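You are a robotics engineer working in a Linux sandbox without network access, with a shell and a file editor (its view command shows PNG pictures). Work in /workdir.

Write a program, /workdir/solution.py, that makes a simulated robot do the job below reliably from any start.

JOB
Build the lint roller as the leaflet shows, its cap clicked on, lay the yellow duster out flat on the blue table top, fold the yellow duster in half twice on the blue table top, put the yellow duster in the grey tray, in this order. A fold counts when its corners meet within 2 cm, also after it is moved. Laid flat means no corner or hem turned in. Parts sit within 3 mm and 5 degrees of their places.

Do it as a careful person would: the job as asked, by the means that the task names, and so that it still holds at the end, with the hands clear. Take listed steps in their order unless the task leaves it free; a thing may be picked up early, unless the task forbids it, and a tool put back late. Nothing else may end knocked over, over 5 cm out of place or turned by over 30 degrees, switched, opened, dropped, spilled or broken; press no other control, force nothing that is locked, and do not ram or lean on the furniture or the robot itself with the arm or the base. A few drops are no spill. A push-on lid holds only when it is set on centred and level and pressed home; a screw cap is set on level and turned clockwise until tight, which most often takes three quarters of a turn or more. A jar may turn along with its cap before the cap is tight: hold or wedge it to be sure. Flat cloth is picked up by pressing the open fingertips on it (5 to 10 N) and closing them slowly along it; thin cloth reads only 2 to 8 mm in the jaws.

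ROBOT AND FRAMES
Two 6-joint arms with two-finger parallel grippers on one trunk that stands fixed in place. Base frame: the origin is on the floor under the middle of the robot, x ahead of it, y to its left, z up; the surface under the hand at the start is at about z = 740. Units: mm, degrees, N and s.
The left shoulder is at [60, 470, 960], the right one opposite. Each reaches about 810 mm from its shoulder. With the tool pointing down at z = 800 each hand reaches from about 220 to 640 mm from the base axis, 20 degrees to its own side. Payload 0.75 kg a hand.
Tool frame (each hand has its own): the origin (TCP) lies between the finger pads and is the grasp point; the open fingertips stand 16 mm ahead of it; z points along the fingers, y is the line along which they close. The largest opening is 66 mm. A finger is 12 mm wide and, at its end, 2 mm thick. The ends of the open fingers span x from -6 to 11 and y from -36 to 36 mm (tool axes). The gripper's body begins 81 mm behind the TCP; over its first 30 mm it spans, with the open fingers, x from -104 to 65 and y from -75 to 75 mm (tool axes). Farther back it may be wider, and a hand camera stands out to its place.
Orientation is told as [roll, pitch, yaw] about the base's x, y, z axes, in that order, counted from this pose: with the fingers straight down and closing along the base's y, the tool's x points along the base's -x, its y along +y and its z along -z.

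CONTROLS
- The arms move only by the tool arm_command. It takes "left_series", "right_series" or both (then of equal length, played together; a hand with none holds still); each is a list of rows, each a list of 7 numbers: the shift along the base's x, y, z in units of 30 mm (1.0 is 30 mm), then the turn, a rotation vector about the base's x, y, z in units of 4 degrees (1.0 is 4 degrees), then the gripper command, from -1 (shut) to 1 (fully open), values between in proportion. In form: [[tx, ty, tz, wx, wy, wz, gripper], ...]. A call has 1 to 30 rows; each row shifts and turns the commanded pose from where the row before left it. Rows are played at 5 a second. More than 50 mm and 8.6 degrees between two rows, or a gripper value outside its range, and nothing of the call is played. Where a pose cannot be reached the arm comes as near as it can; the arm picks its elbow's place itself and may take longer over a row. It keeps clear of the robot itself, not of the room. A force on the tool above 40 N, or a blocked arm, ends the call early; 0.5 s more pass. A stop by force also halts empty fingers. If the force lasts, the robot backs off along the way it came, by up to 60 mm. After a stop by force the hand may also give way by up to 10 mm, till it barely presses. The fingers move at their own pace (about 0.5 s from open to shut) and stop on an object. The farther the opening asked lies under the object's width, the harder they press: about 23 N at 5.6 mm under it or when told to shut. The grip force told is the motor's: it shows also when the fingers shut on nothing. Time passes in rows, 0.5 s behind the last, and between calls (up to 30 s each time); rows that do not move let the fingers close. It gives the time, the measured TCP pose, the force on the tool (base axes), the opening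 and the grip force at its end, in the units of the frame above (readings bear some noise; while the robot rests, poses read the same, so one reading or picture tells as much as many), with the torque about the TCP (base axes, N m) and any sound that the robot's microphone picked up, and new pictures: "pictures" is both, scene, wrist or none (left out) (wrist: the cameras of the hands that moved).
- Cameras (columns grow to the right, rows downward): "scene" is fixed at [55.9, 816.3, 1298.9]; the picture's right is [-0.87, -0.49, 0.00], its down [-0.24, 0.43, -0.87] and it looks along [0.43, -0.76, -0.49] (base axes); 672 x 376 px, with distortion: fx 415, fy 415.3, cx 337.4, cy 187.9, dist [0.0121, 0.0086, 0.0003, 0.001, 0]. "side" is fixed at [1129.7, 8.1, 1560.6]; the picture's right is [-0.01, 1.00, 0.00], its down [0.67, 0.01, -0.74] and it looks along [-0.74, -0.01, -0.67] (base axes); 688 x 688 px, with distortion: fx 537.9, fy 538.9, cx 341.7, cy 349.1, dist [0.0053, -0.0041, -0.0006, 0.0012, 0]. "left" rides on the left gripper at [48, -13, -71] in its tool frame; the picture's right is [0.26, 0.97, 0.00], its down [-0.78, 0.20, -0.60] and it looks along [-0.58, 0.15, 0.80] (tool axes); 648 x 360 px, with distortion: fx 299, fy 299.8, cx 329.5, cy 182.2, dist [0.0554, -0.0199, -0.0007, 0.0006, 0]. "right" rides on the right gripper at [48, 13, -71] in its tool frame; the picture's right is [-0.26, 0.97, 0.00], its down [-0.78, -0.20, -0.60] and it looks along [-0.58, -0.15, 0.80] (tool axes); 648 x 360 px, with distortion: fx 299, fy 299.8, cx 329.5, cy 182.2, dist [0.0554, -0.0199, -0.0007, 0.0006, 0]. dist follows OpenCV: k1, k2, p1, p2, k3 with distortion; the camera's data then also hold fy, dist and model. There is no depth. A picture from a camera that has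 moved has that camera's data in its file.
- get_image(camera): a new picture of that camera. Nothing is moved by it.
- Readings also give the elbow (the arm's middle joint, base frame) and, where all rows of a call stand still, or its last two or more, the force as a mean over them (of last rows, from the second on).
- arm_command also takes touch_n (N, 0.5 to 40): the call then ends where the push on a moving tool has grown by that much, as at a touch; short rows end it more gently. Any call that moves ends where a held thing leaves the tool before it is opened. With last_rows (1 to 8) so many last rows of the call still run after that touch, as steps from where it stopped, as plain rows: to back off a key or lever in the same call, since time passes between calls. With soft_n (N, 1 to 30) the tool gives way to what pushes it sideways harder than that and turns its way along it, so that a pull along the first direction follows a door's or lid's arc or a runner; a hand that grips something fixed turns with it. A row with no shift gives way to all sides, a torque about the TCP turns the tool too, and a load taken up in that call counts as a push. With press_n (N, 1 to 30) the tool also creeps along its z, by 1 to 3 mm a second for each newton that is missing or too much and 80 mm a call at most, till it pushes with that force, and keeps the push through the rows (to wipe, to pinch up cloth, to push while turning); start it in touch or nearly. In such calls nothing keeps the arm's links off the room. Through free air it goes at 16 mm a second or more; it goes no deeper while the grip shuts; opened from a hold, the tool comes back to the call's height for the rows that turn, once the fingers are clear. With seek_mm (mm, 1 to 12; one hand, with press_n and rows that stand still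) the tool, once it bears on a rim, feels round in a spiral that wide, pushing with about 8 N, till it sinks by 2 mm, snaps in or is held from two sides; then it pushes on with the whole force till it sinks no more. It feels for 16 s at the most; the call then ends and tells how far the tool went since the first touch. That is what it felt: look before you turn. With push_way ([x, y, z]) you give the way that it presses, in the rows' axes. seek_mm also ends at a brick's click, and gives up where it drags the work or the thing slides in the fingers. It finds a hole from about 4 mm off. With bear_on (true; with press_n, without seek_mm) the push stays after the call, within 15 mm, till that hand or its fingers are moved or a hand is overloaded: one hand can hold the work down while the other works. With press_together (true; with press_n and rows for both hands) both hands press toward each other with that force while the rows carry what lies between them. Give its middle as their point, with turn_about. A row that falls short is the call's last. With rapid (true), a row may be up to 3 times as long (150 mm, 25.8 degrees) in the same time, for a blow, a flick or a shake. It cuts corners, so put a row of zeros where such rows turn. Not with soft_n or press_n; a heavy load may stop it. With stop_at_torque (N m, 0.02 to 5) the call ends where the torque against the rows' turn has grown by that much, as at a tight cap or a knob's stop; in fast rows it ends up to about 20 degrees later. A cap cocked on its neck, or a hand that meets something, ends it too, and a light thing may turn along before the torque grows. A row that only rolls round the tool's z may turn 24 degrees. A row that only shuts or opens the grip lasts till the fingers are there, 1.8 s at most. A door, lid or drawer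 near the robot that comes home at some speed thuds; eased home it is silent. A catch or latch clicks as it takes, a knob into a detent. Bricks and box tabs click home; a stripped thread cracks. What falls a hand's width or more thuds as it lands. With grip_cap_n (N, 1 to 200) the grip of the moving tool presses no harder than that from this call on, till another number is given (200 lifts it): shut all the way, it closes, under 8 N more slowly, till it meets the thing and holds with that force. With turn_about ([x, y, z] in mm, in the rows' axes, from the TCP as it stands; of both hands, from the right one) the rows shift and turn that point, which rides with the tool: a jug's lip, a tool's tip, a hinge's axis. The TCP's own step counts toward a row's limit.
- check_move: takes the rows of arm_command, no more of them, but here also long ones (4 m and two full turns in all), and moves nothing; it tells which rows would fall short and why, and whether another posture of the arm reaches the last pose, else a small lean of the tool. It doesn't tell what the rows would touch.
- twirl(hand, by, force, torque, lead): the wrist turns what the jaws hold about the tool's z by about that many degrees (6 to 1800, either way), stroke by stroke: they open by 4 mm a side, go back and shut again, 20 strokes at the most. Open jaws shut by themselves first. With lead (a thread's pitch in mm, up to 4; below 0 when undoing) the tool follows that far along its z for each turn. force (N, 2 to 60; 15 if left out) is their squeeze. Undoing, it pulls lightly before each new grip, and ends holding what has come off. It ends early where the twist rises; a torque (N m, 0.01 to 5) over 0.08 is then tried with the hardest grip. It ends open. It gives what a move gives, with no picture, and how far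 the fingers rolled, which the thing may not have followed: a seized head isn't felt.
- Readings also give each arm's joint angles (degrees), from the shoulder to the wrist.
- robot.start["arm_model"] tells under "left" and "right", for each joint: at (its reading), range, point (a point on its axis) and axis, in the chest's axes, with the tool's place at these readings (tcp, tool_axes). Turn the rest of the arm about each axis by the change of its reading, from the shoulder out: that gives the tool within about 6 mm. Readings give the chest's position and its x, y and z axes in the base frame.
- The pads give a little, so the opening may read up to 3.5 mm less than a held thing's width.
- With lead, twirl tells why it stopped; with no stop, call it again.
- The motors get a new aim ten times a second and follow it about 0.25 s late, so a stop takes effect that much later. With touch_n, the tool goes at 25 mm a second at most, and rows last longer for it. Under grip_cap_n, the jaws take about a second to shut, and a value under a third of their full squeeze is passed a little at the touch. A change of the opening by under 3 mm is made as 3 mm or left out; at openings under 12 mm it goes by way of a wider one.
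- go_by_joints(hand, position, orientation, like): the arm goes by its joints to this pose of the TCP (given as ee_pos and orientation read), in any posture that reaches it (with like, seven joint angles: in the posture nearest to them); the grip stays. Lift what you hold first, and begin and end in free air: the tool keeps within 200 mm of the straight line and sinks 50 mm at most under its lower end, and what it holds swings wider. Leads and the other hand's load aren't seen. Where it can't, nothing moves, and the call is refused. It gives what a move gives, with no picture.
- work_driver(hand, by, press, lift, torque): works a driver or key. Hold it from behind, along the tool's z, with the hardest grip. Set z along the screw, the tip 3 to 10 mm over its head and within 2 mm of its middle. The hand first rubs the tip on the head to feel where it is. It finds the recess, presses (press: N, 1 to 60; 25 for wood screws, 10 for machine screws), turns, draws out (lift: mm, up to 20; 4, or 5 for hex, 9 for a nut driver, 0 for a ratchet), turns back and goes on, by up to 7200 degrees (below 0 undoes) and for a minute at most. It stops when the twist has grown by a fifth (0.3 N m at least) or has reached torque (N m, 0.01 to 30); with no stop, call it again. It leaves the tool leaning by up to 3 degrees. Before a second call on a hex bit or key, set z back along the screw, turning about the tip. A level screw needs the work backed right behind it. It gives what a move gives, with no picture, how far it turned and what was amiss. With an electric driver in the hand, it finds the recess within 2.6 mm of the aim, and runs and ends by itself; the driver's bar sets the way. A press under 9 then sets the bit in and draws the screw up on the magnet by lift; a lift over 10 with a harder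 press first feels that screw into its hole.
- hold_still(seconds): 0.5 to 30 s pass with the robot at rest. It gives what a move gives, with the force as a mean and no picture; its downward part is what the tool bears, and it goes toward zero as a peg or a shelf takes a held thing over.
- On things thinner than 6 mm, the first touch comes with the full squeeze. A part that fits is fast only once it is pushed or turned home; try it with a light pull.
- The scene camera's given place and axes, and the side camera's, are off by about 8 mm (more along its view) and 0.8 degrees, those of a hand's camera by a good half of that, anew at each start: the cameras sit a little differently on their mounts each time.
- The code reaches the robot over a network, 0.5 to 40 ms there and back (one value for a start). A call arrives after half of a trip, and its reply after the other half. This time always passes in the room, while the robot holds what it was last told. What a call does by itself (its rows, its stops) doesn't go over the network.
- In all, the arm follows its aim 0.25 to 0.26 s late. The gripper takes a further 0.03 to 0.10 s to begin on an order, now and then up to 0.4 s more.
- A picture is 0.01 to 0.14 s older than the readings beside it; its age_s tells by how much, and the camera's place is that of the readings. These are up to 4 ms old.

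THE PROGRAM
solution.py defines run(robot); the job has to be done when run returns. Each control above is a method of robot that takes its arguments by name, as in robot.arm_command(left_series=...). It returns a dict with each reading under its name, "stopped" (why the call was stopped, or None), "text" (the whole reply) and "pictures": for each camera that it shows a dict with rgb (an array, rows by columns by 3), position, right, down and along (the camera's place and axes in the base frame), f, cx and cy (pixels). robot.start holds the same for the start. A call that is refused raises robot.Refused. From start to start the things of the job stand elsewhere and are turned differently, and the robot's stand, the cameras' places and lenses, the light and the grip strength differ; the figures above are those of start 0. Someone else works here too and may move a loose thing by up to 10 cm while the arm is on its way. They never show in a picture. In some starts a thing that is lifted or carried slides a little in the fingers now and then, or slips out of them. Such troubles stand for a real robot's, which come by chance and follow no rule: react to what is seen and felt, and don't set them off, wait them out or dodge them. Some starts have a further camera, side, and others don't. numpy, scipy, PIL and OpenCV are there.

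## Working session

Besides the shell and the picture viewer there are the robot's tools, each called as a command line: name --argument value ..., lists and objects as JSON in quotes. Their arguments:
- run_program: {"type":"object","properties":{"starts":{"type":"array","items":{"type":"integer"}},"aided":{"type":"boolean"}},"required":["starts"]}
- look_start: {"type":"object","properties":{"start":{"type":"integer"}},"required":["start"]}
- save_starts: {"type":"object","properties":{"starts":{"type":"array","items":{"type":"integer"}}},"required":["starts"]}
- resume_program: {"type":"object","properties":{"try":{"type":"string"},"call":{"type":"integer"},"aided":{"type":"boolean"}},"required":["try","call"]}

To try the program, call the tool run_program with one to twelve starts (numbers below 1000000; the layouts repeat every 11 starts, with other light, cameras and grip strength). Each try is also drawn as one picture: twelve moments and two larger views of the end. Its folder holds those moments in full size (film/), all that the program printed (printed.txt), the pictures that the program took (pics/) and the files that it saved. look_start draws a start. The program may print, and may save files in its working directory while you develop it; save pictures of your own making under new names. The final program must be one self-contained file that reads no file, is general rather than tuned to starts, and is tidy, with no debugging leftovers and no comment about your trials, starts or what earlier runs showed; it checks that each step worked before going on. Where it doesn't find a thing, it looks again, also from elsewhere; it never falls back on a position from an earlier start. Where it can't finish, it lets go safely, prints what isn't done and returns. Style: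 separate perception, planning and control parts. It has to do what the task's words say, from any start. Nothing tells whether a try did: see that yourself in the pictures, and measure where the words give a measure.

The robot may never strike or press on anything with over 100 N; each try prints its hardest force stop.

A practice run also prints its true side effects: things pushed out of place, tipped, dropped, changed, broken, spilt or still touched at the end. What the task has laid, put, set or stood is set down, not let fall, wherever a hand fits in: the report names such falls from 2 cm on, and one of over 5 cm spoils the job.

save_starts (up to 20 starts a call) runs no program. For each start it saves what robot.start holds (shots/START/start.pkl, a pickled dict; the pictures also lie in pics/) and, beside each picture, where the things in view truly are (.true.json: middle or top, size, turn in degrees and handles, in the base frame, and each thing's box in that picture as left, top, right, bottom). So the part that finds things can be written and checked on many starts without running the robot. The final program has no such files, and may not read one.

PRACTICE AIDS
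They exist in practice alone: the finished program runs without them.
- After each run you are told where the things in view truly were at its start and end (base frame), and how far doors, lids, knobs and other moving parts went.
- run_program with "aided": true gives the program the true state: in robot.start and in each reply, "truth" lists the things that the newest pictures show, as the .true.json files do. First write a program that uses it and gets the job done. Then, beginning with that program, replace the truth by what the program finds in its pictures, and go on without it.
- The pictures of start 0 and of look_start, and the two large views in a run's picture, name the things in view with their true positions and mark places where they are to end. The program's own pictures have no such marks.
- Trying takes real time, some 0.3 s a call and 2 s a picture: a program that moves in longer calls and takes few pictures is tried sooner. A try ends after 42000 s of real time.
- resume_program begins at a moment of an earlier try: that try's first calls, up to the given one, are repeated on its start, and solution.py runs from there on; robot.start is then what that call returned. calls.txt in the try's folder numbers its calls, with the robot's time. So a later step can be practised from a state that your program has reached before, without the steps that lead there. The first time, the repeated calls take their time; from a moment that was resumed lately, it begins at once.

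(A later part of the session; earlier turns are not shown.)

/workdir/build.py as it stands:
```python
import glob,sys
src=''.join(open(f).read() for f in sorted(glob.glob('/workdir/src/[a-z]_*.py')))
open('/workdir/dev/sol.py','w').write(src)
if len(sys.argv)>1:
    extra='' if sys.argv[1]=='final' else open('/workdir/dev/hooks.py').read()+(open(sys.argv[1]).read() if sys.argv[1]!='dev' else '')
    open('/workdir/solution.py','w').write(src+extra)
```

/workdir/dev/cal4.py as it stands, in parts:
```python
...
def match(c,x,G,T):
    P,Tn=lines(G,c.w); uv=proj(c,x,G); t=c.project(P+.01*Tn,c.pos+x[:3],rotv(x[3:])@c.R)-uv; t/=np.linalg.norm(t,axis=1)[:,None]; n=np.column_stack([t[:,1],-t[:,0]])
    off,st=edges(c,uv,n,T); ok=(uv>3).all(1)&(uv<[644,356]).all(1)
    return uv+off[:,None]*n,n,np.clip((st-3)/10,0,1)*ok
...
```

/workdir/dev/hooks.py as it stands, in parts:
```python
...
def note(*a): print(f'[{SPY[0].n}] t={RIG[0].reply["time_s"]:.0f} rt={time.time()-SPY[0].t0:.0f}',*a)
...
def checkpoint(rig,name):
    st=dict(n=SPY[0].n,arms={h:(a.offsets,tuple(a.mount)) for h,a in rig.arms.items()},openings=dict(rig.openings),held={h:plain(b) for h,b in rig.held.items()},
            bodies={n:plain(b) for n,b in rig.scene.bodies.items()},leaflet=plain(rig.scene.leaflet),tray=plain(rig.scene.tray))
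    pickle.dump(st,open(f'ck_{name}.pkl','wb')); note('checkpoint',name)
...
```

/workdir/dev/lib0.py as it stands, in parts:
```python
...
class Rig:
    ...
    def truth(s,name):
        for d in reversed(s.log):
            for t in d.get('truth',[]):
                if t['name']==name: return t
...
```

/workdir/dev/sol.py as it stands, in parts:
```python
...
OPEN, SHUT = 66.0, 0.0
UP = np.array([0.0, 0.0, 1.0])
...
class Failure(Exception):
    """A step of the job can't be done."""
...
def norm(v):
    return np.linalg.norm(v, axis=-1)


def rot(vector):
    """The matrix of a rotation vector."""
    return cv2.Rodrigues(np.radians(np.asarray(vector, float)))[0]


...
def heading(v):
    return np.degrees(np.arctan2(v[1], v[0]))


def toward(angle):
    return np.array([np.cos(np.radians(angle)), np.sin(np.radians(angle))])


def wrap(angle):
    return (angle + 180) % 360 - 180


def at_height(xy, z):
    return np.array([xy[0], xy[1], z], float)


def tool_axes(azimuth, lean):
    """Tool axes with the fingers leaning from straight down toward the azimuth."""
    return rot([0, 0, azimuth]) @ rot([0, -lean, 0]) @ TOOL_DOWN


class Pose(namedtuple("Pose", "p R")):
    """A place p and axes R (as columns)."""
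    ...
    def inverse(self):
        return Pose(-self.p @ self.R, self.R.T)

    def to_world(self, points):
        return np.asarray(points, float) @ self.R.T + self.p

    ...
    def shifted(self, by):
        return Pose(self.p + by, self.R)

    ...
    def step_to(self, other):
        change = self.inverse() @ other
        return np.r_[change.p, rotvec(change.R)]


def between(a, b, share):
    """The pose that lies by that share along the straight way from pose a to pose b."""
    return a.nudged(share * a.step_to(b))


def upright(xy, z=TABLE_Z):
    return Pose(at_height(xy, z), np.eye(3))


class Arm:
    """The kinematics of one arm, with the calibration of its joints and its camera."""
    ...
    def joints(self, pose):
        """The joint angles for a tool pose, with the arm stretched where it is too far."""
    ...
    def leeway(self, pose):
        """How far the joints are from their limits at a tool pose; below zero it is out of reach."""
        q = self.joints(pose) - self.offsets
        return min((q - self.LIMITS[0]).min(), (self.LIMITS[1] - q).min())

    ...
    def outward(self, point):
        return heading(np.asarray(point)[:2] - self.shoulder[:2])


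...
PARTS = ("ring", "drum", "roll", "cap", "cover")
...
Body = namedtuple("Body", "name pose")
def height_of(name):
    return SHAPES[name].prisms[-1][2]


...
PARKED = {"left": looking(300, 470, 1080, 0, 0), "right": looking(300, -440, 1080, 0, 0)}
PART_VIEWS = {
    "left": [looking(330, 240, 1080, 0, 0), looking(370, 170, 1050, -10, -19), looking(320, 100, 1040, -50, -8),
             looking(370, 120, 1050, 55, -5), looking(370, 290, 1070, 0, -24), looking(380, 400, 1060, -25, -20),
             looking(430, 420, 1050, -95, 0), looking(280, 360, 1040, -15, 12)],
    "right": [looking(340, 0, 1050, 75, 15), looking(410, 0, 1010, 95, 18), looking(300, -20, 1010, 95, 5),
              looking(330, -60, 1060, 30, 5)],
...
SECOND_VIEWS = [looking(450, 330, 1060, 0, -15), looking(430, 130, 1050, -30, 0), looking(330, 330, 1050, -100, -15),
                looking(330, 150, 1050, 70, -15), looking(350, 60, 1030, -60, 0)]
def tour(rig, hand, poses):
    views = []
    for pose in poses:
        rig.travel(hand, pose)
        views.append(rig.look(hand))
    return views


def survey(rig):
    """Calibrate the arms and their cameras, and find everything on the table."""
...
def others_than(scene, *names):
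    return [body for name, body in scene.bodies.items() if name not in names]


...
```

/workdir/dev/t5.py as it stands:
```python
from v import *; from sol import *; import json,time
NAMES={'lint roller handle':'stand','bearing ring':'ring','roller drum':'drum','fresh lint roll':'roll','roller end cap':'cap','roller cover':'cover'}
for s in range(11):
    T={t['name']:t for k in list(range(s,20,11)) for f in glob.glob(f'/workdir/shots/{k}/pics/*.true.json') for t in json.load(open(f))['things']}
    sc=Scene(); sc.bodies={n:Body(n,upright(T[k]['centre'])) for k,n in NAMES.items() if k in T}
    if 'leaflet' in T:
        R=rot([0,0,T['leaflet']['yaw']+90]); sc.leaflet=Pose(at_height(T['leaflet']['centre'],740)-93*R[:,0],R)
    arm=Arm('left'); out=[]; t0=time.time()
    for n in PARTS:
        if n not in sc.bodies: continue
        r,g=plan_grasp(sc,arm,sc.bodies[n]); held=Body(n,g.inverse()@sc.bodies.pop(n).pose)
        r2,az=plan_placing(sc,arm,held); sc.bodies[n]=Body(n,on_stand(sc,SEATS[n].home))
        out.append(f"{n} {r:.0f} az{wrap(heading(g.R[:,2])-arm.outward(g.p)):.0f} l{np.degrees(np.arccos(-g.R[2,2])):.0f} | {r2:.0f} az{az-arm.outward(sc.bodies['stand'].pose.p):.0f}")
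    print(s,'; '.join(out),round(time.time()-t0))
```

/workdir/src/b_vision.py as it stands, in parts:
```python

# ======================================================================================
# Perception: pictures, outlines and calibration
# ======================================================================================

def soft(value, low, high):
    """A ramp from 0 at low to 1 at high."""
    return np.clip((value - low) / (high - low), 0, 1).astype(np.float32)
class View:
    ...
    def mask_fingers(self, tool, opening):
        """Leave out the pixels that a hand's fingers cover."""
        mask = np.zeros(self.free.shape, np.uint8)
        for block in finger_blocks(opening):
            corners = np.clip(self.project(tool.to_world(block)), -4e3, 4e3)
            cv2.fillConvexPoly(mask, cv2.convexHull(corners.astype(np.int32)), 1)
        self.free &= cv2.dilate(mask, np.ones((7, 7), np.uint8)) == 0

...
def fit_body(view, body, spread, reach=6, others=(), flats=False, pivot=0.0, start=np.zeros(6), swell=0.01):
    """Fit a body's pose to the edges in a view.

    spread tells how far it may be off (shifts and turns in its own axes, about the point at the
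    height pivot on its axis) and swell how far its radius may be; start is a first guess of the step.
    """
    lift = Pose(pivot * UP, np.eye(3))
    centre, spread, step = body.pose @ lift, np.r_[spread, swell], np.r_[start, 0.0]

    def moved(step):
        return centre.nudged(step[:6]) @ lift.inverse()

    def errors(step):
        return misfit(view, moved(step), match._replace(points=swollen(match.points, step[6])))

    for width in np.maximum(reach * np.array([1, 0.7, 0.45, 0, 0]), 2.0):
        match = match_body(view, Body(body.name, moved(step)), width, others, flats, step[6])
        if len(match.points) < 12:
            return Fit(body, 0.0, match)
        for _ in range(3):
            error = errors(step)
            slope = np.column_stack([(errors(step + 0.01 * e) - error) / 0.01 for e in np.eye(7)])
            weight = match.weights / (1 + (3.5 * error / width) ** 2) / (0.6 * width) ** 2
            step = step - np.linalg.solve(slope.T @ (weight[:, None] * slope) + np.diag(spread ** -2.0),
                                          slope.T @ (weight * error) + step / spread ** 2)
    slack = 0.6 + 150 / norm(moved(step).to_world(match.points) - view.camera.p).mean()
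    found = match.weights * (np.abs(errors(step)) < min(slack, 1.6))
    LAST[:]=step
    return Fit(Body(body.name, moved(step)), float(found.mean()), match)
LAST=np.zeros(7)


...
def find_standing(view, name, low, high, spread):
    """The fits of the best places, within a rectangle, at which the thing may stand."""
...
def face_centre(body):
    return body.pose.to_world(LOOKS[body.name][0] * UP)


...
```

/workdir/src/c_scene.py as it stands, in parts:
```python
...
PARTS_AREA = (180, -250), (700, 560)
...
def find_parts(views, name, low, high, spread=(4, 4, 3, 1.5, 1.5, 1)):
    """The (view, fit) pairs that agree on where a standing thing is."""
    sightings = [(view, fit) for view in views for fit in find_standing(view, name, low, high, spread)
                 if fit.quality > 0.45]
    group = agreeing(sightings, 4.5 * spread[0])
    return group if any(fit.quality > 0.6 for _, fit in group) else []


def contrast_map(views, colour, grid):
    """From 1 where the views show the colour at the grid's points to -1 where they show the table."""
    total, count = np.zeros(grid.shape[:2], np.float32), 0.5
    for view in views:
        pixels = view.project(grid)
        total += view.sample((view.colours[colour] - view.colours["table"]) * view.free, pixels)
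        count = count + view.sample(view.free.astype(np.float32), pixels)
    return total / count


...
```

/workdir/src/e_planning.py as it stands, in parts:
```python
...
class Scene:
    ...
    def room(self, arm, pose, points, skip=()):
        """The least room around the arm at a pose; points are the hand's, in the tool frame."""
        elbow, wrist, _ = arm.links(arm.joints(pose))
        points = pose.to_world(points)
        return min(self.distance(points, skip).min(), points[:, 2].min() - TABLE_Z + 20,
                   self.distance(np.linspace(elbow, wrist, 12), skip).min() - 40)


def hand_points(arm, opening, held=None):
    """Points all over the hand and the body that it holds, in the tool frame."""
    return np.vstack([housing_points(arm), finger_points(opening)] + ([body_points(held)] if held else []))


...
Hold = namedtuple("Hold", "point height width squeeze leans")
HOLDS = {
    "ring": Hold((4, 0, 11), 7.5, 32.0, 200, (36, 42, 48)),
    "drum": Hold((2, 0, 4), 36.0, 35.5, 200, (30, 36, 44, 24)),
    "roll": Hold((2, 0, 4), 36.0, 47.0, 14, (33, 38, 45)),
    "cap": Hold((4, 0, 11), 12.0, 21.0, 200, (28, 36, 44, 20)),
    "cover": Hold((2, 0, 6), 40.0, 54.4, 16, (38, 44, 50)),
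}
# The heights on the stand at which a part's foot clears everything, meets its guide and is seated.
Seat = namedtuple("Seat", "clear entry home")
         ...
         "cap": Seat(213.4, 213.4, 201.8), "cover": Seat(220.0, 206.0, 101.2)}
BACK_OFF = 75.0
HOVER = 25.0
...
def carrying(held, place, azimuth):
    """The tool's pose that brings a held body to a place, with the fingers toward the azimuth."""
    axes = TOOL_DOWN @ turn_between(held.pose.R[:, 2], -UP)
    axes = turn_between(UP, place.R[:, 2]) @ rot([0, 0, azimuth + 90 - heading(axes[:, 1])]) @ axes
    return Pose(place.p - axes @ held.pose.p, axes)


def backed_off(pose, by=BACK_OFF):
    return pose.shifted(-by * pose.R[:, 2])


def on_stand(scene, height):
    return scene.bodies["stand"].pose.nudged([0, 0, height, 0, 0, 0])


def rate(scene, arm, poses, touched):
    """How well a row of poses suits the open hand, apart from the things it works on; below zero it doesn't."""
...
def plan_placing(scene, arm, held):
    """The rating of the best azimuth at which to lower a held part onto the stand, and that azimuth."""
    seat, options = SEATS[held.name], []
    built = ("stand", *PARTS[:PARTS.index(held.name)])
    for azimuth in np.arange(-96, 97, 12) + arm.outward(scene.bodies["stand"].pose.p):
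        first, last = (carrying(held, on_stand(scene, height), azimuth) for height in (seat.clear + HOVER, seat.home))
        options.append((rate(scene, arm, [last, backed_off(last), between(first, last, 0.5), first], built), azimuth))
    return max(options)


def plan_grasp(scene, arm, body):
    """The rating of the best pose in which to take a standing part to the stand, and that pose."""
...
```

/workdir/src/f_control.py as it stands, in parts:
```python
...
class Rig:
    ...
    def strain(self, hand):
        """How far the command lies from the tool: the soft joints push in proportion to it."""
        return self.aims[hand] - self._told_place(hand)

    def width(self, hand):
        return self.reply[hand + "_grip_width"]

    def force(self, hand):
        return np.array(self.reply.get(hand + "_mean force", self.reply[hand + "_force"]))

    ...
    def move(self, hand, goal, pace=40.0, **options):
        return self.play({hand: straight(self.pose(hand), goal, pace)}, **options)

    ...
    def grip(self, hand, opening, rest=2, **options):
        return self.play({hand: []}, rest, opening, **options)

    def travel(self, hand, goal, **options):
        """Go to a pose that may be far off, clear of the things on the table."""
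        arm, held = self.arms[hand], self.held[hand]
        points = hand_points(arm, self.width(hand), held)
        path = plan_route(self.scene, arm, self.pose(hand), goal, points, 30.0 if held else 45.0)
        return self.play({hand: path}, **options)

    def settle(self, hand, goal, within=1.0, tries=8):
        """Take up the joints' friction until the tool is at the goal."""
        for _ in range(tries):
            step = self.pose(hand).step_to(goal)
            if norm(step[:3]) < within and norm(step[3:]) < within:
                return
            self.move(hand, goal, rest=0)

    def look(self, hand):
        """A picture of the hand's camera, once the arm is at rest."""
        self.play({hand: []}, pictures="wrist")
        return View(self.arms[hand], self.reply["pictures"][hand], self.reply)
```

```bash
cd /workdir && python3 - <<'E'
p='src/e_planning.py'; s=open(p).read()
s=s.replace('''    for azimuth in np.arange(-96, 97, 12) + arm.outward(scene.bodies["stand"].pose.p):
        first, last = (carrying(held, on_stand(scene, height), azimuth) for height in (seat.clear + HOVER, seat.home))
        options.append((rate(scene, arm, [last, backed_off(last), between(first, last, 0.5), first], built), azimuth))
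    return max(options)
''','''    for azimuth in range(-70, 31, 10):
        first, last = (carrying(held, on_stand(scene, height), azimuth) for height in (seat.clear + HOVER, seat.home))
        rating = rate(scene, arm, [last, backed_off(last), between(first, last, 0.5), first], built)
        options.append((rating - 0.1 * abs(azimuth + 15) * (rating > 0), azimuth))
    return max(options)


def plan_watching(scene, arm, azimuth):
    """A pose from which the other hand's camera sees across a hand that works at the stand toward the azimuth."""
    options, points = [], hand_points(arm, OPEN)
    for across, distance, lean in product(azimuth + np.arange(60, 121, 10), range(170, 330, 30), (45, 35)):
        place = scene.bodies["stand"].pose.p[:2] - distance * toward(across)
        pose = Pose(at_height(place, 980 + 0.02 * distance * (45 - lean)), tool_axes(across, lean))
        lack = min(arm.leeway(pose) - 4, 0) + min(scene.room(arm, pose, points) - 30, 0)
        options.append((10 * lack - abs(across - azimuth - 90) - 0.3 * distance, pose))
    return max(options, key=lambda option: option[0])[1]
''')
s=s.replace('''"roll": Hold((2, 0, 4), 36.0, 47.0, 14, (33, 38, 45)),''','''"roll": Hold((2, 0, 4), 36.0, 47.0, 18, (33, 38, 45)),''')
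s=s.replace('''"cover": Hold((2, 0, 6), 40.0, 54.4, 16,''','''"cover": Hold((2, 0, 6), 40.0, 54.4, 18,''')
a=s.index('# The heights on the stand at which'); b=s.index('BACK_OFF = 75')
s=s[:a]+'''# The heights on the stand at which a part's foot clears everything, meets its guide and is seated,
# what guides it, and the tilt at which a sleeve is hooked over that guide.
Seat = namedtuple("Seat", "clear entry home guide tilt")
SEATS = {
    "ring": Seat(213.4, 213.4, 101.2, "handle", 0),
    "drum": Seat(213.4, 213.4, 113.2, "handle", 0),
    "roll": Seat(213.4, 201.2, 101.2, "drum", 12),
    "cap": Seat(213.4, 213.4, 201.8, "handle", 0),
    "cover": Seat(220.0, 204.5, 101.2, "roll", 0),
}
'''+s[b:]
open(p,'w').write(s)

p='build.py'; s=open(p).read()
s=s.replace("    extra='' if","    if sys.argv[1]=='final': src=''.join(l for l in src.splitlines(True) if not l.rstrip().endswith('#D'))\n    extra='' if")
open(p,'w').write(s)
p='src/b_vision.py'; s=open(p).read()
s=s.replace("    LAST[:]=step\n","    LAST[:]=step #D\n").replace("LAST=np.zeros(7)\n","LAST=np.zeros(7) #D\n")
open(p,'w').write(s)
p='src/f_control.py'; s=open(p).read()
s=s.replace('''# ======================================================================================




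class Rig''','''# ======================================================================================

class Rig''')
open(p,'w').write(s)

p='src/c_scene.py'; s=open(p).read()
s=s.replace('''def contrast_map(''','''def others_than(bodies, *names):
    return [body for name, body in bodies.items() if name not in names]


def sight(bodies, view, name):
    """A standing part as the view shows it at or near its known place, or None."""
    known = bodies[name]
    near = find_standing(view, name, known.pose.p[:2] - 60, known.pose.p[:2] + 60, (3, 3, 2, 1, 1, 1))
    fits = [fit_body(view, body, (2, 2, 1.5, 0.5, 0.5, 1), 5, others_than(bodies, name))
            for body in [known] + [fit.body for fit in near if fit.quality > 0.5]]
    best = max(fits, key=lambda fit: fit.quality * (len(fit.match.points) >= 25))
    note('sight',name,[(round(f.quality,2),len(f.match.points)) for f in fits],best.body.pose.p-known.pose.p) #D
    if best.quality < 0.55 or len(best.match.points) < 25:
        return None
    return Body(name, Pose(best.body.pose.p, np.eye(3)))


def still_there(bodies, view, name):
    fit = fit_body(view, bodies[name], (2, 2, 1.5, 0.5, 0.5, 1), 4, others_than(bodies, name))
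    return fit.quality > 0.6 and len(fit.match.points) >= 25


def fit_held(view, body, spread, pivot, others=()):
    """Fit a part in the fingers, which close along its y axis; it may have slid or turned between them."""
    def fit(x=0, z=0, turn=0):
        start = np.array([x, 0, z, 0, turn, 0.0])
        wider = np.asarray(spread) + np.abs(start)
        return fit_body(view, body, wider, 6, others, flats=True, pivot=pivot, start=start, swell=0.3)

    near = fit()
    if near.quality > 0.72:
        return near
    far = max((fit(*start) for start in product((-7, 0, 7), (-18, -9, 0, 9), (-12, 0, 12))),
              key=lambda fit: fit.quality * (len(fit.match.points) > 0.6 * len(near.match.points)))
    return far if far.quality > near.quality + 0.1 else near


def contrast_map(''')
open(p,'w').write(s)
E
cat > src/h_roller.py <<'E'


# ======================================================================================
# The job: the lint roller
# ======================================================================================

BUILDER, WATCHER = "left", "right"


class Lost(Exception):
    """What a hand held has left its fingers."""


def find_again(rig, names):
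    """Look round until each of the loose parts is seen at its known place or found elsewhere."""
    bodies, views, missing = rig.scene.bodies, [], set(names)
    for pose in PART_VIEWS[BUILDER][4:] + PART_VIEWS[BUILDER][:4] + SECOND_VIEWS:
        views += tour(rig, BUILDER, [pose])
        missing -= {name for name in missing if name in bodies and still_there(bodies, views[-1], name)}
        for name in sorted(missing) if len(views) >= 3 else ():
            pairs = find_parts(views, name, *PARTS_AREA)
            if len(pairs) >= 2:
                old=bodies.get(name) #D
                bodies[name] = Body(name, upright(np.median([face_centre(fit.body) for _, fit in pairs], 0)))
                missing.remove(name)
                note('found',name,bodies[name].pose.p,len(pairs),old and old.pose.p) #D
        if not missing:
            return
    raise Failure("can't find the " + " and the ".join(sorted(missing)) + " standing on the table")


def reach_for(rig, name):
    """Bring the open fingers before a part, as seen from there. Returns the pose that holds it."""
    scene = rig.scene
    for _ in range(5):
        rating, grasp = plan_grasp(scene, rig.arms[BUILDER], scene.bodies[name])
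        note('grasp',name,round(rating),round(heading(grasp.R[:,2])),rig.arms[BUILDER].joints(grasp)) #D
        if rating < -3:
            raise Failure(f"there is no room to take the {name}")
        rig.travel(BUILDER, backed_off(grasp), opening=OPEN)
        body = sight(scene.bodies, rig.look(BUILDER), name)
        if body is None:
            find_again(rig, [name])
            continue
        moved = body.pose.p - scene.bodies[name].pose.p
        scene.bodies[name] = body
        if norm(moved) < 7:
            return grasp.shifted(moved)
    raise Failure(f"the {name} doesn't stay in view")


def pick(rig, name):
    """Take a part off the table. Returns whether it is in the fingers."""
    hold = HOLDS[name]
    grasp = reach_for(rig, name)
    for left in (45, 25, 12, 5, 0):
        rig.move(BUILDER, backed_off(grasp, left), pace=15, rest=0)
    rig.settle(BUILDER, grasp, 1.5, 4)
    rig.grip(BUILDER, (min(hold.width + 12, OPEN), hold.width - 8), rest=5, grip_cap_n=hold.squeeze)
    rig.grip(BUILDER, SHUT)
    note('width',rig.width(BUILDER),rig.reply['left_finger_force'],rig.pose(BUILDER).p-grasp.p) #D
    if abs(rig.width(BUILDER) - hold.width) > 5:
        let_go(rig)
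        return False
    tool = rig.pose(BUILDER)
    in_hand = tool.inverse() @ Pose(rig.scene.bodies.pop(name).pose.p, rot([0, 0, heading(tool.R[:, 1]) - 90]))
    rig.held[BUILDER] = Body(name, in_hand.shifted([0, -in_hand.to_world(hold.height * UP)[1], 0]))
    rig.shift(BUILDER, 25 * UP, pace=8, rest=0)
    return True


def let_go(rig):
    rig.grip(BUILDER, (rig.width(BUILDER), min(rig.width(BUILDER) + 18, OPEN)), rest=3, grip_cap_n=200)
    rig.held[BUILDER] = None
    rig.move(BUILDER, backed_off(rig.pose(BUILDER)), pace=15, opening=OPEN)


def check_stand(scene, view, trust, carried=()):
    """Bring the handle's pose up to date; it has a little play in its holder."""
    handle = Body("handle", scene.bodies["stand"].pose)
    spread = trust * np.array([1, 1, 0.6, 0.15, 0.15, 1])
    fit = fit_body(view, handle, spread, 6, [*others_than(scene.bodies, "stand"), *carried], pivot=150)
    note('stand',round(fit.quality,2),len(fit.match.points),LAST[:5]) #D
    if fit.quality > 0.6 and len(fit.match.points) >= 40:
        shift = fit.body.pose.to_world(200 * UP) - handle.pose.to_world(200 * UP)
        for name, body in scene.bodies.items():
            if norm((body.pose.p - handle.pose.p)[:2]) < 10:
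                scene.bodies[name] = Body(name, body.pose.shifted(shift))


class Fitting:
    """Lowers the held part along the stand's axis onto its seat, while the other hand's camera watches."""

    # Where to aim, along and across the fingers, when the part doesn't go in at once.
    AIMS = [(0, 0), (0, 0), (0, 1.5), (0, -1.5), (1.5, 0), (-1.5, 0), (0, 3), (0, -3), (0, 0)]

    def __init__(self, rig):
        self.rig, self.scene = rig, rig.scene
        self.name = rig.held[BUILDER].name
        self.seat, self.hold = SEATS[self.name], HOLDS[self.name]
        _, self.azimuth = plan_placing(self.scene, rig.arms[BUILDER], rig.held[BUILDER])
        self.level = rot([0, 0, self.azimuth])
        self.aim = np.zeros(3)
        self.lag = 0.0
        self.trace=[]; note('placing',round(_),round(self.azimuth)) #D

    def part(self):
        if abs(self.rig.width(BUILDER) - self.hold.width) > 6:
            raise Lost
        return Body(self.name, self.rig.pose(BUILDER) @ self.rig.held[BUILDER].pose)

    def foot(self):
        """Where the part's foot is on the stand: along the fingers, across them and up."""
        return (self.part().pose.p - self.scene.bodies["stand"].pose.p) @ self.level

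    def goal(self, height, tilt=0.0):
        place = on_stand(self.scene, height).shifted(self.level @ self.aim)
        return carrying(self.rig.held[BUILDER], Pose(place.p, rot(tilt * self.level[:, 1])), self.azimuth)

    def note_part(self, pose):
        self.rig.held[BUILDER] = Body(self.name, self.rig.pose(BUILDER).inverse() @ pose)

    def look_along(self, trust):
        """See the part and the stand by the hand's own camera, which tells best what lies across the fingers."""
        view = self.rig.look(BUILDER)
        fit = fit_held(view, self.part(), (0.4, 1.5, 0.6, 2, 1, 1), self.hold.height)
        note('along',round(fit.quality,2),self.part().pose.step_to(fit.body.pose),self.rig.width(BUILDER)) #D
        if fit.quality > 0.5:
            self.note_part(fit.body.pose)
        check_stand(self.scene, view, trust, [self.part()])

    def look_across(self, held=True):
        """See by the other hand's camera how the part stands to its guide. Returns the part's foot, or None."""
        view, bodies = self.rig.look(WATCHER), self.scene.bodies
        view.mask_fingers(self.rig.pose(BUILDER), self.rig.width(BUILDER))
        part = self.part() if held else bodies[self.name]
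        others = {name: body for name, body in bodies.items() if name != "stand"} | {self.name: part}
        handle = Body("handle", bodies["stand"].pose)
        for guide, spread, reach in ((handle, 4, 12), (handle, 1.5, 4), (others.get(self.seat.guide), 1, 4)):
            if guide is not None:
                top = height_of(guide.name)
                fit = fit_body(view, guide, spread * np.array([1, 1, 0.6, 0.2, 0.2, 1]), reach,
                               others_than(others, guide.name), pivot=top - 30)
                note('  guide',guide.name,round(fit.quality,2),len(fit.match.points),LAST[:5]) #D
                if fit.quality > 0.55:
                    view.camera = view.camera.shifted(guide.pose.to_world(top * UP) - fit.body.pose.to_world(top * UP))
        fit = fit_held(view, part, (3, 0.3, 3, 0.3, 3, 1), self.hold.height, others_than(others, self.name))
        note('across',round(fit.quality,2),len(fit.match.points),part.pose.step_to(fit.body.pose)) #D
        if fit.quality < 0.5 or len(fit.match.points) < 15:
            return None
        if held:
            self.note_part(fit.body.pose)
        return (fit.body.pose.p - handle.pose.p) @ self.level

    def step(self, down, gain):
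        """Go down a little, and take back a share of the error to the side."""
        before = self.foot()
        x, y, _ = before - self.aim
        self.rig.shift(BUILDER, self.level @ [-gain * x, -gain * y, -down], pace=6, rest=0)
        self.lag = max(0.0, self.lag + down - 1.2 * (before - self.foot())[2])
        self.trace.append(self.foot()) #D

    def descend(self, height, stride, patience):
        """Go down to a height. Returns False where the command gets ahead of the part by patience."""
        while self.foot()[2] > height:
            if self.lag > patience:
                return False
            self.step(np.clip(self.foot()[2] - height - 4, 2, stride), 0.3)
        return True

    def ease(self, rise=0.0):
        self.rig.shift(BUILDER, (self.lag + rise) * UP, pace=8, rest=0)
        self.lag = 0.0

    def arrive(self):
        """Come to the stand by way of a place from which it shows beside the part."""
        aside = 0 if self.name in ("ring", "cap") else 70
        lookouts = [self.goal(self.seat.clear + HOVER).shifted(self.level @ [-100, y, 0]) for y in (aside, -aside)]
        self.rig.travel(BUILDER, max(lookouts, key=lambda pose: min(self.rig.arms[BUILDER].leeway(pose), 0)))
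        self.look_along(1.5)
        self.rig.move(BUILDER, self.goal(self.seat.clear + HOVER + 8), pace=20)
        self.rig.travel(WATCHER, plan_watching(self.scene, self.rig.arms[WATCHER], self.azimuth))

    def sink_to(self, height):
        """Come down to a height in free air, and close in on the aim."""
        for _ in range(24):
            gap = self.foot()[2] - height
            if gap < 1 and norm((self.foot() - self.aim)[:2]) < 0.7:
                break
            self.step(np.clip(0.4 * gap, -1, 4), 0.6)
        self.lag = 0.0

    def line_up(self):
        """Look at the part above the stand from both sides, then bring it just over its guide."""
        for height in (HOVER + 8, HOVER):
            self.rig.move(BUILDER, self.goal(self.seat.clear + height), pace=8, rest=0)
        self.look_along(0.8)
        self.look_across()
        for height in (HOVER - 5, HOVER - 10):
            self.rig.move(BUILDER, self.goal(self.seat.clear + height, self.seat.tilt), pace=8, rest=0)
        self.sink_to(self.seat.entry + 10)
        self.look_across()
        self.sink_to(self.seat.entry + (1.2 if self.seat.tilt else 3))

    def hook(self):
        """Draw a tilted sleeve's low rim against its guide, and set the sleeve upright about that rim."""
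        self.aim[0] -= 5.5
        self.sink_to(self.seat.entry + 1.2)
        for share in (0.75, 0.5, 0.25, 0):
            self.rig.move(BUILDER, self.goal(self.seat.entry - 3 + 4 * share, share * self.seat.tilt), rest=0)
            self.trace.append(self.foot()) #D

    def enter(self):
        """Bring the part onto its guide."""
        for along, across in self.AIMS:
            self.aim = np.array([along + (3.5 if self.seat.tilt else 0), across, 0.0])
            self.line_up()
            note('lined',len(self.trace),self.foot()); self.trace=[] #D
            if self.seat.tilt:
                self.hook()
            ok=self.descend(self.seat.entry - (6 if self.seat.guide == "handle" else 12), 2, 9); note('ENTER',self.name,ok,*self.trace); self.trace=[] #D
            if self.descend(self.seat.entry - (6 if self.seat.guide == "handle" else 12), 2, 9):
                self.aim = np.zeros(3)
                self.look_across()
                if self.foot()[2] < self.seat.entry - 3 and norm(self.foot()[:2]) < 5:
                    return
            self.ease(10)
            self.rig.shift(BUILDER, (self.seat.clear + HOVER - self.foot()[2]) * UP, pace=8)
        raise Failure(f"the {self.name} doesn't go onto the handle")

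    def click(self):
        """Press the cap down until it is heard to click."""
        self.rig.heard.clear()
        while self.lag < 55 and self.rig.force(BUILDER)[2] < 33:
            self.step(3, 0.7)
            if any(word in sound for sound in self.rig.heard for word in ("snap", "click")):
                return True
        return False

    def push_home(self):
        """Bring the part from its guide's top to its seat."""
        for _ in range(6):
            before = self.rig.strain(BUILDER)
            done = self.click() if self.name == "cap" else self.descend(self.seat.home - 4, 12, 7) or True
            self.lag = max(0.0, (before - self.rig.strain(BUILDER))[2])
            note('pushed',done,round(self.lag),*self.trace[::2],self.foot()); self.trace=[] #D
            self.ease(-2)
            self.look_across()
            if done and self.foot()[2] < self.seat.home + 2.5:
                return
            self.rig.move(BUILDER, self.goal(self.foot()[2] + 4), pace=4)
        raise Failure(f"the {self.name} doesn't go home")

    def run(self):
        self.arrive()
        self.enter()
        self.push_home()
        let_go(self.rig)
        seated = self.scene.bodies["stand"].pose.p + self.seat.home * UP
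        self.scene.bodies[self.name] = Body(self.name, Pose(seated, self.level))
        check_stand(self.scene, self.rig.look(BUILDER), 1.5)
        foot = self.look_across(held=False)
        note('SEATED',self.name,foot,self.seat.home) #D


def build_roller(rig):
    for index, name in enumerate(PARTS):
        for attempt in range(4):
            if index or attempt:
                find_again(rig, PARTS[index:])
            if pick(rig, name):
                break
        try:
            Fitting(rig).run()
        finally:
            rig.travel(WATCHER, PARKED[WATCHER])
        checkpoint(rig,name); print({n:(t['centre'],t['tilt']) for n,t in SPY[0].truth.items() if n in ('stand',name)}) #D
E
cat > dev/x_build.py <<'E'
def main(rig,spy):
    if int(os.getcwd().split('start')[-1])%2: SEATS['roll']=SEATS['roll']._replace(tilt=0)
    survey(rig); checkpoint(rig,'survey')
    try: build_roller(rig)
    except (Lost,Failure):
        traceback.print_exc(file=sys.stdout); checkpoint(rig,'fail'); tour(rig,'left',PART_VIEWS['left'][:2])
E
python3 build.py dev/x_build.py && cd dev && python3 - <<'E'
import re
s=open('t5.py').read()
s=s.replace('''out.append(f"{n} {r:.0f} az{wrap(heading(g.R[:,2])-arm.outward(g.p)):.0f} l{np.degrees(np.arccos(-g.R[2,2])):.0f} | {r2:.0f} az{az-arm.outward(sc.bodies['stand'].pose.p):.0f}")''','''w=plan_watching(sc,Arm('right'),az); out.append(f"{n} {r:.0f}|{r2:.0f} az{az} w{heading(w.R[:,2])-az:.0f} d{norm((w.p-sc.bodies['stand'].pose.p)[:2]):.0f} z{w.p[2]:.0f} l{Arm('right').leeway(w):.0f}")''')
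open('t5.py','w').write(s)
E
python3 t5.py
```

```text
0 ring 13|28 az0 w90 d170 z980 l7; drum 28|35 az-30 w90 d170 z980 l16; roll 25|33 az-30 w90 d170 z980 l16; cap 23|37 az-30 w90 d170 z980 l16; cover 26|29 az0 w90 d170 z980 l7 8
1 ring 27|28 az10 w70 d230 z980 l18; drum 27|36 az-20 w90 d200 z980 l20; roll 25|34 az-20 w90 d200 z980 l20; cap 26|38 az-20 w90 d200 z980 l20; cover 26|30 az-10 w90 d230 z980 l18 8
2 ring 16|27 az10 w70 d170 z980 l7; drum 32|37 az-20 w90 d170 z980 l23; roll 28|34 az-20 w90 d170 z980 l23; cap 15|37 az-20 w90 d170 z980 l23; cover 26|31 az-20 w90 d170 z980 l23 7
3 ring 23|28 az0 w90 d170 z980 l7; drum 27|35 az-30 w90 d170 z980 l16; roll 27|33 az-30 w90 d170 z980 l16; cap 24|37 az-30 w90 d170 z980 l16; cover 29|29 az0 w90 d170 z980 l7 8
4 ring 30|27 az10 w70 d170 z980 l6; drum 27|35 az-20 w90 d170 z980 l20; roll 26|32 az-20 w90 d170 z980 l20; cap 26|37 az-20 w90 d170 z980 l20; cover 22|28 az10 w70 d170 z980 l6 7
5 ring 24|26 az10 w80 d170 z980 l7; drum 7|36 az-20 w90 d170 z980 l21; roll 25|29 az-10 w90 d170 z980 l23; cap 19|37 az-20 w90 d170 z980 l21; cover 25|27 az10 w80 d170 z980 l7 8
6 ring 24|27 az0 w90 d170 z980 l25; drum 25|33 az-30 w90 d170 z980 l12; roll 23|30 az-20 w90 d170 z980 l15; cap 29|36 az-30 w90 d170 z980 l12; cover 25|28 az0 w90 d170 z980 l25 8
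7 ring 28|31 az-10 w90 d170 z980 l28; drum 27|36 az-40 w90 d170 z980 l7; roll 24|34 az-40 w90 d170 z980 l7; cap 28|36 az-40 w90 d170 z980 l7; cover 27|31 az-10 w90 d170 z980 l28 8
8 ring 25|29 az-10 w90 d170 z980 l29; drum 23|35 az-30 w90 d170 z980 l11; roll 23|33 az-30 w90 d170 z980 l11; cap 29|36 az-30 w90 d170 z980 l11; cover 25|30 az-10 w90 d170 z980 l29 8
9 ring 22|29 az-10 w90 d170 z980 l29; drum 25|35 az-30 w90 d170 z980 l11; roll 31|33 az-30 w90 d170 z980 l11; cap 26|36 az-30 w90 d170 z980 l11; cover 24|30 az-10 w90 d170 z980 l29 8
10 ring 28|28 az0 w90 d170 z980 l7; drum 29|35 az-30 w90 d170 z980 l16; roll 30|33 az-30 w90 d170 z980 l16; cap 28|37 az-30 w90 d170 z980 l16; cover 24|29 az0 w90 d170 z980 l7 8
```

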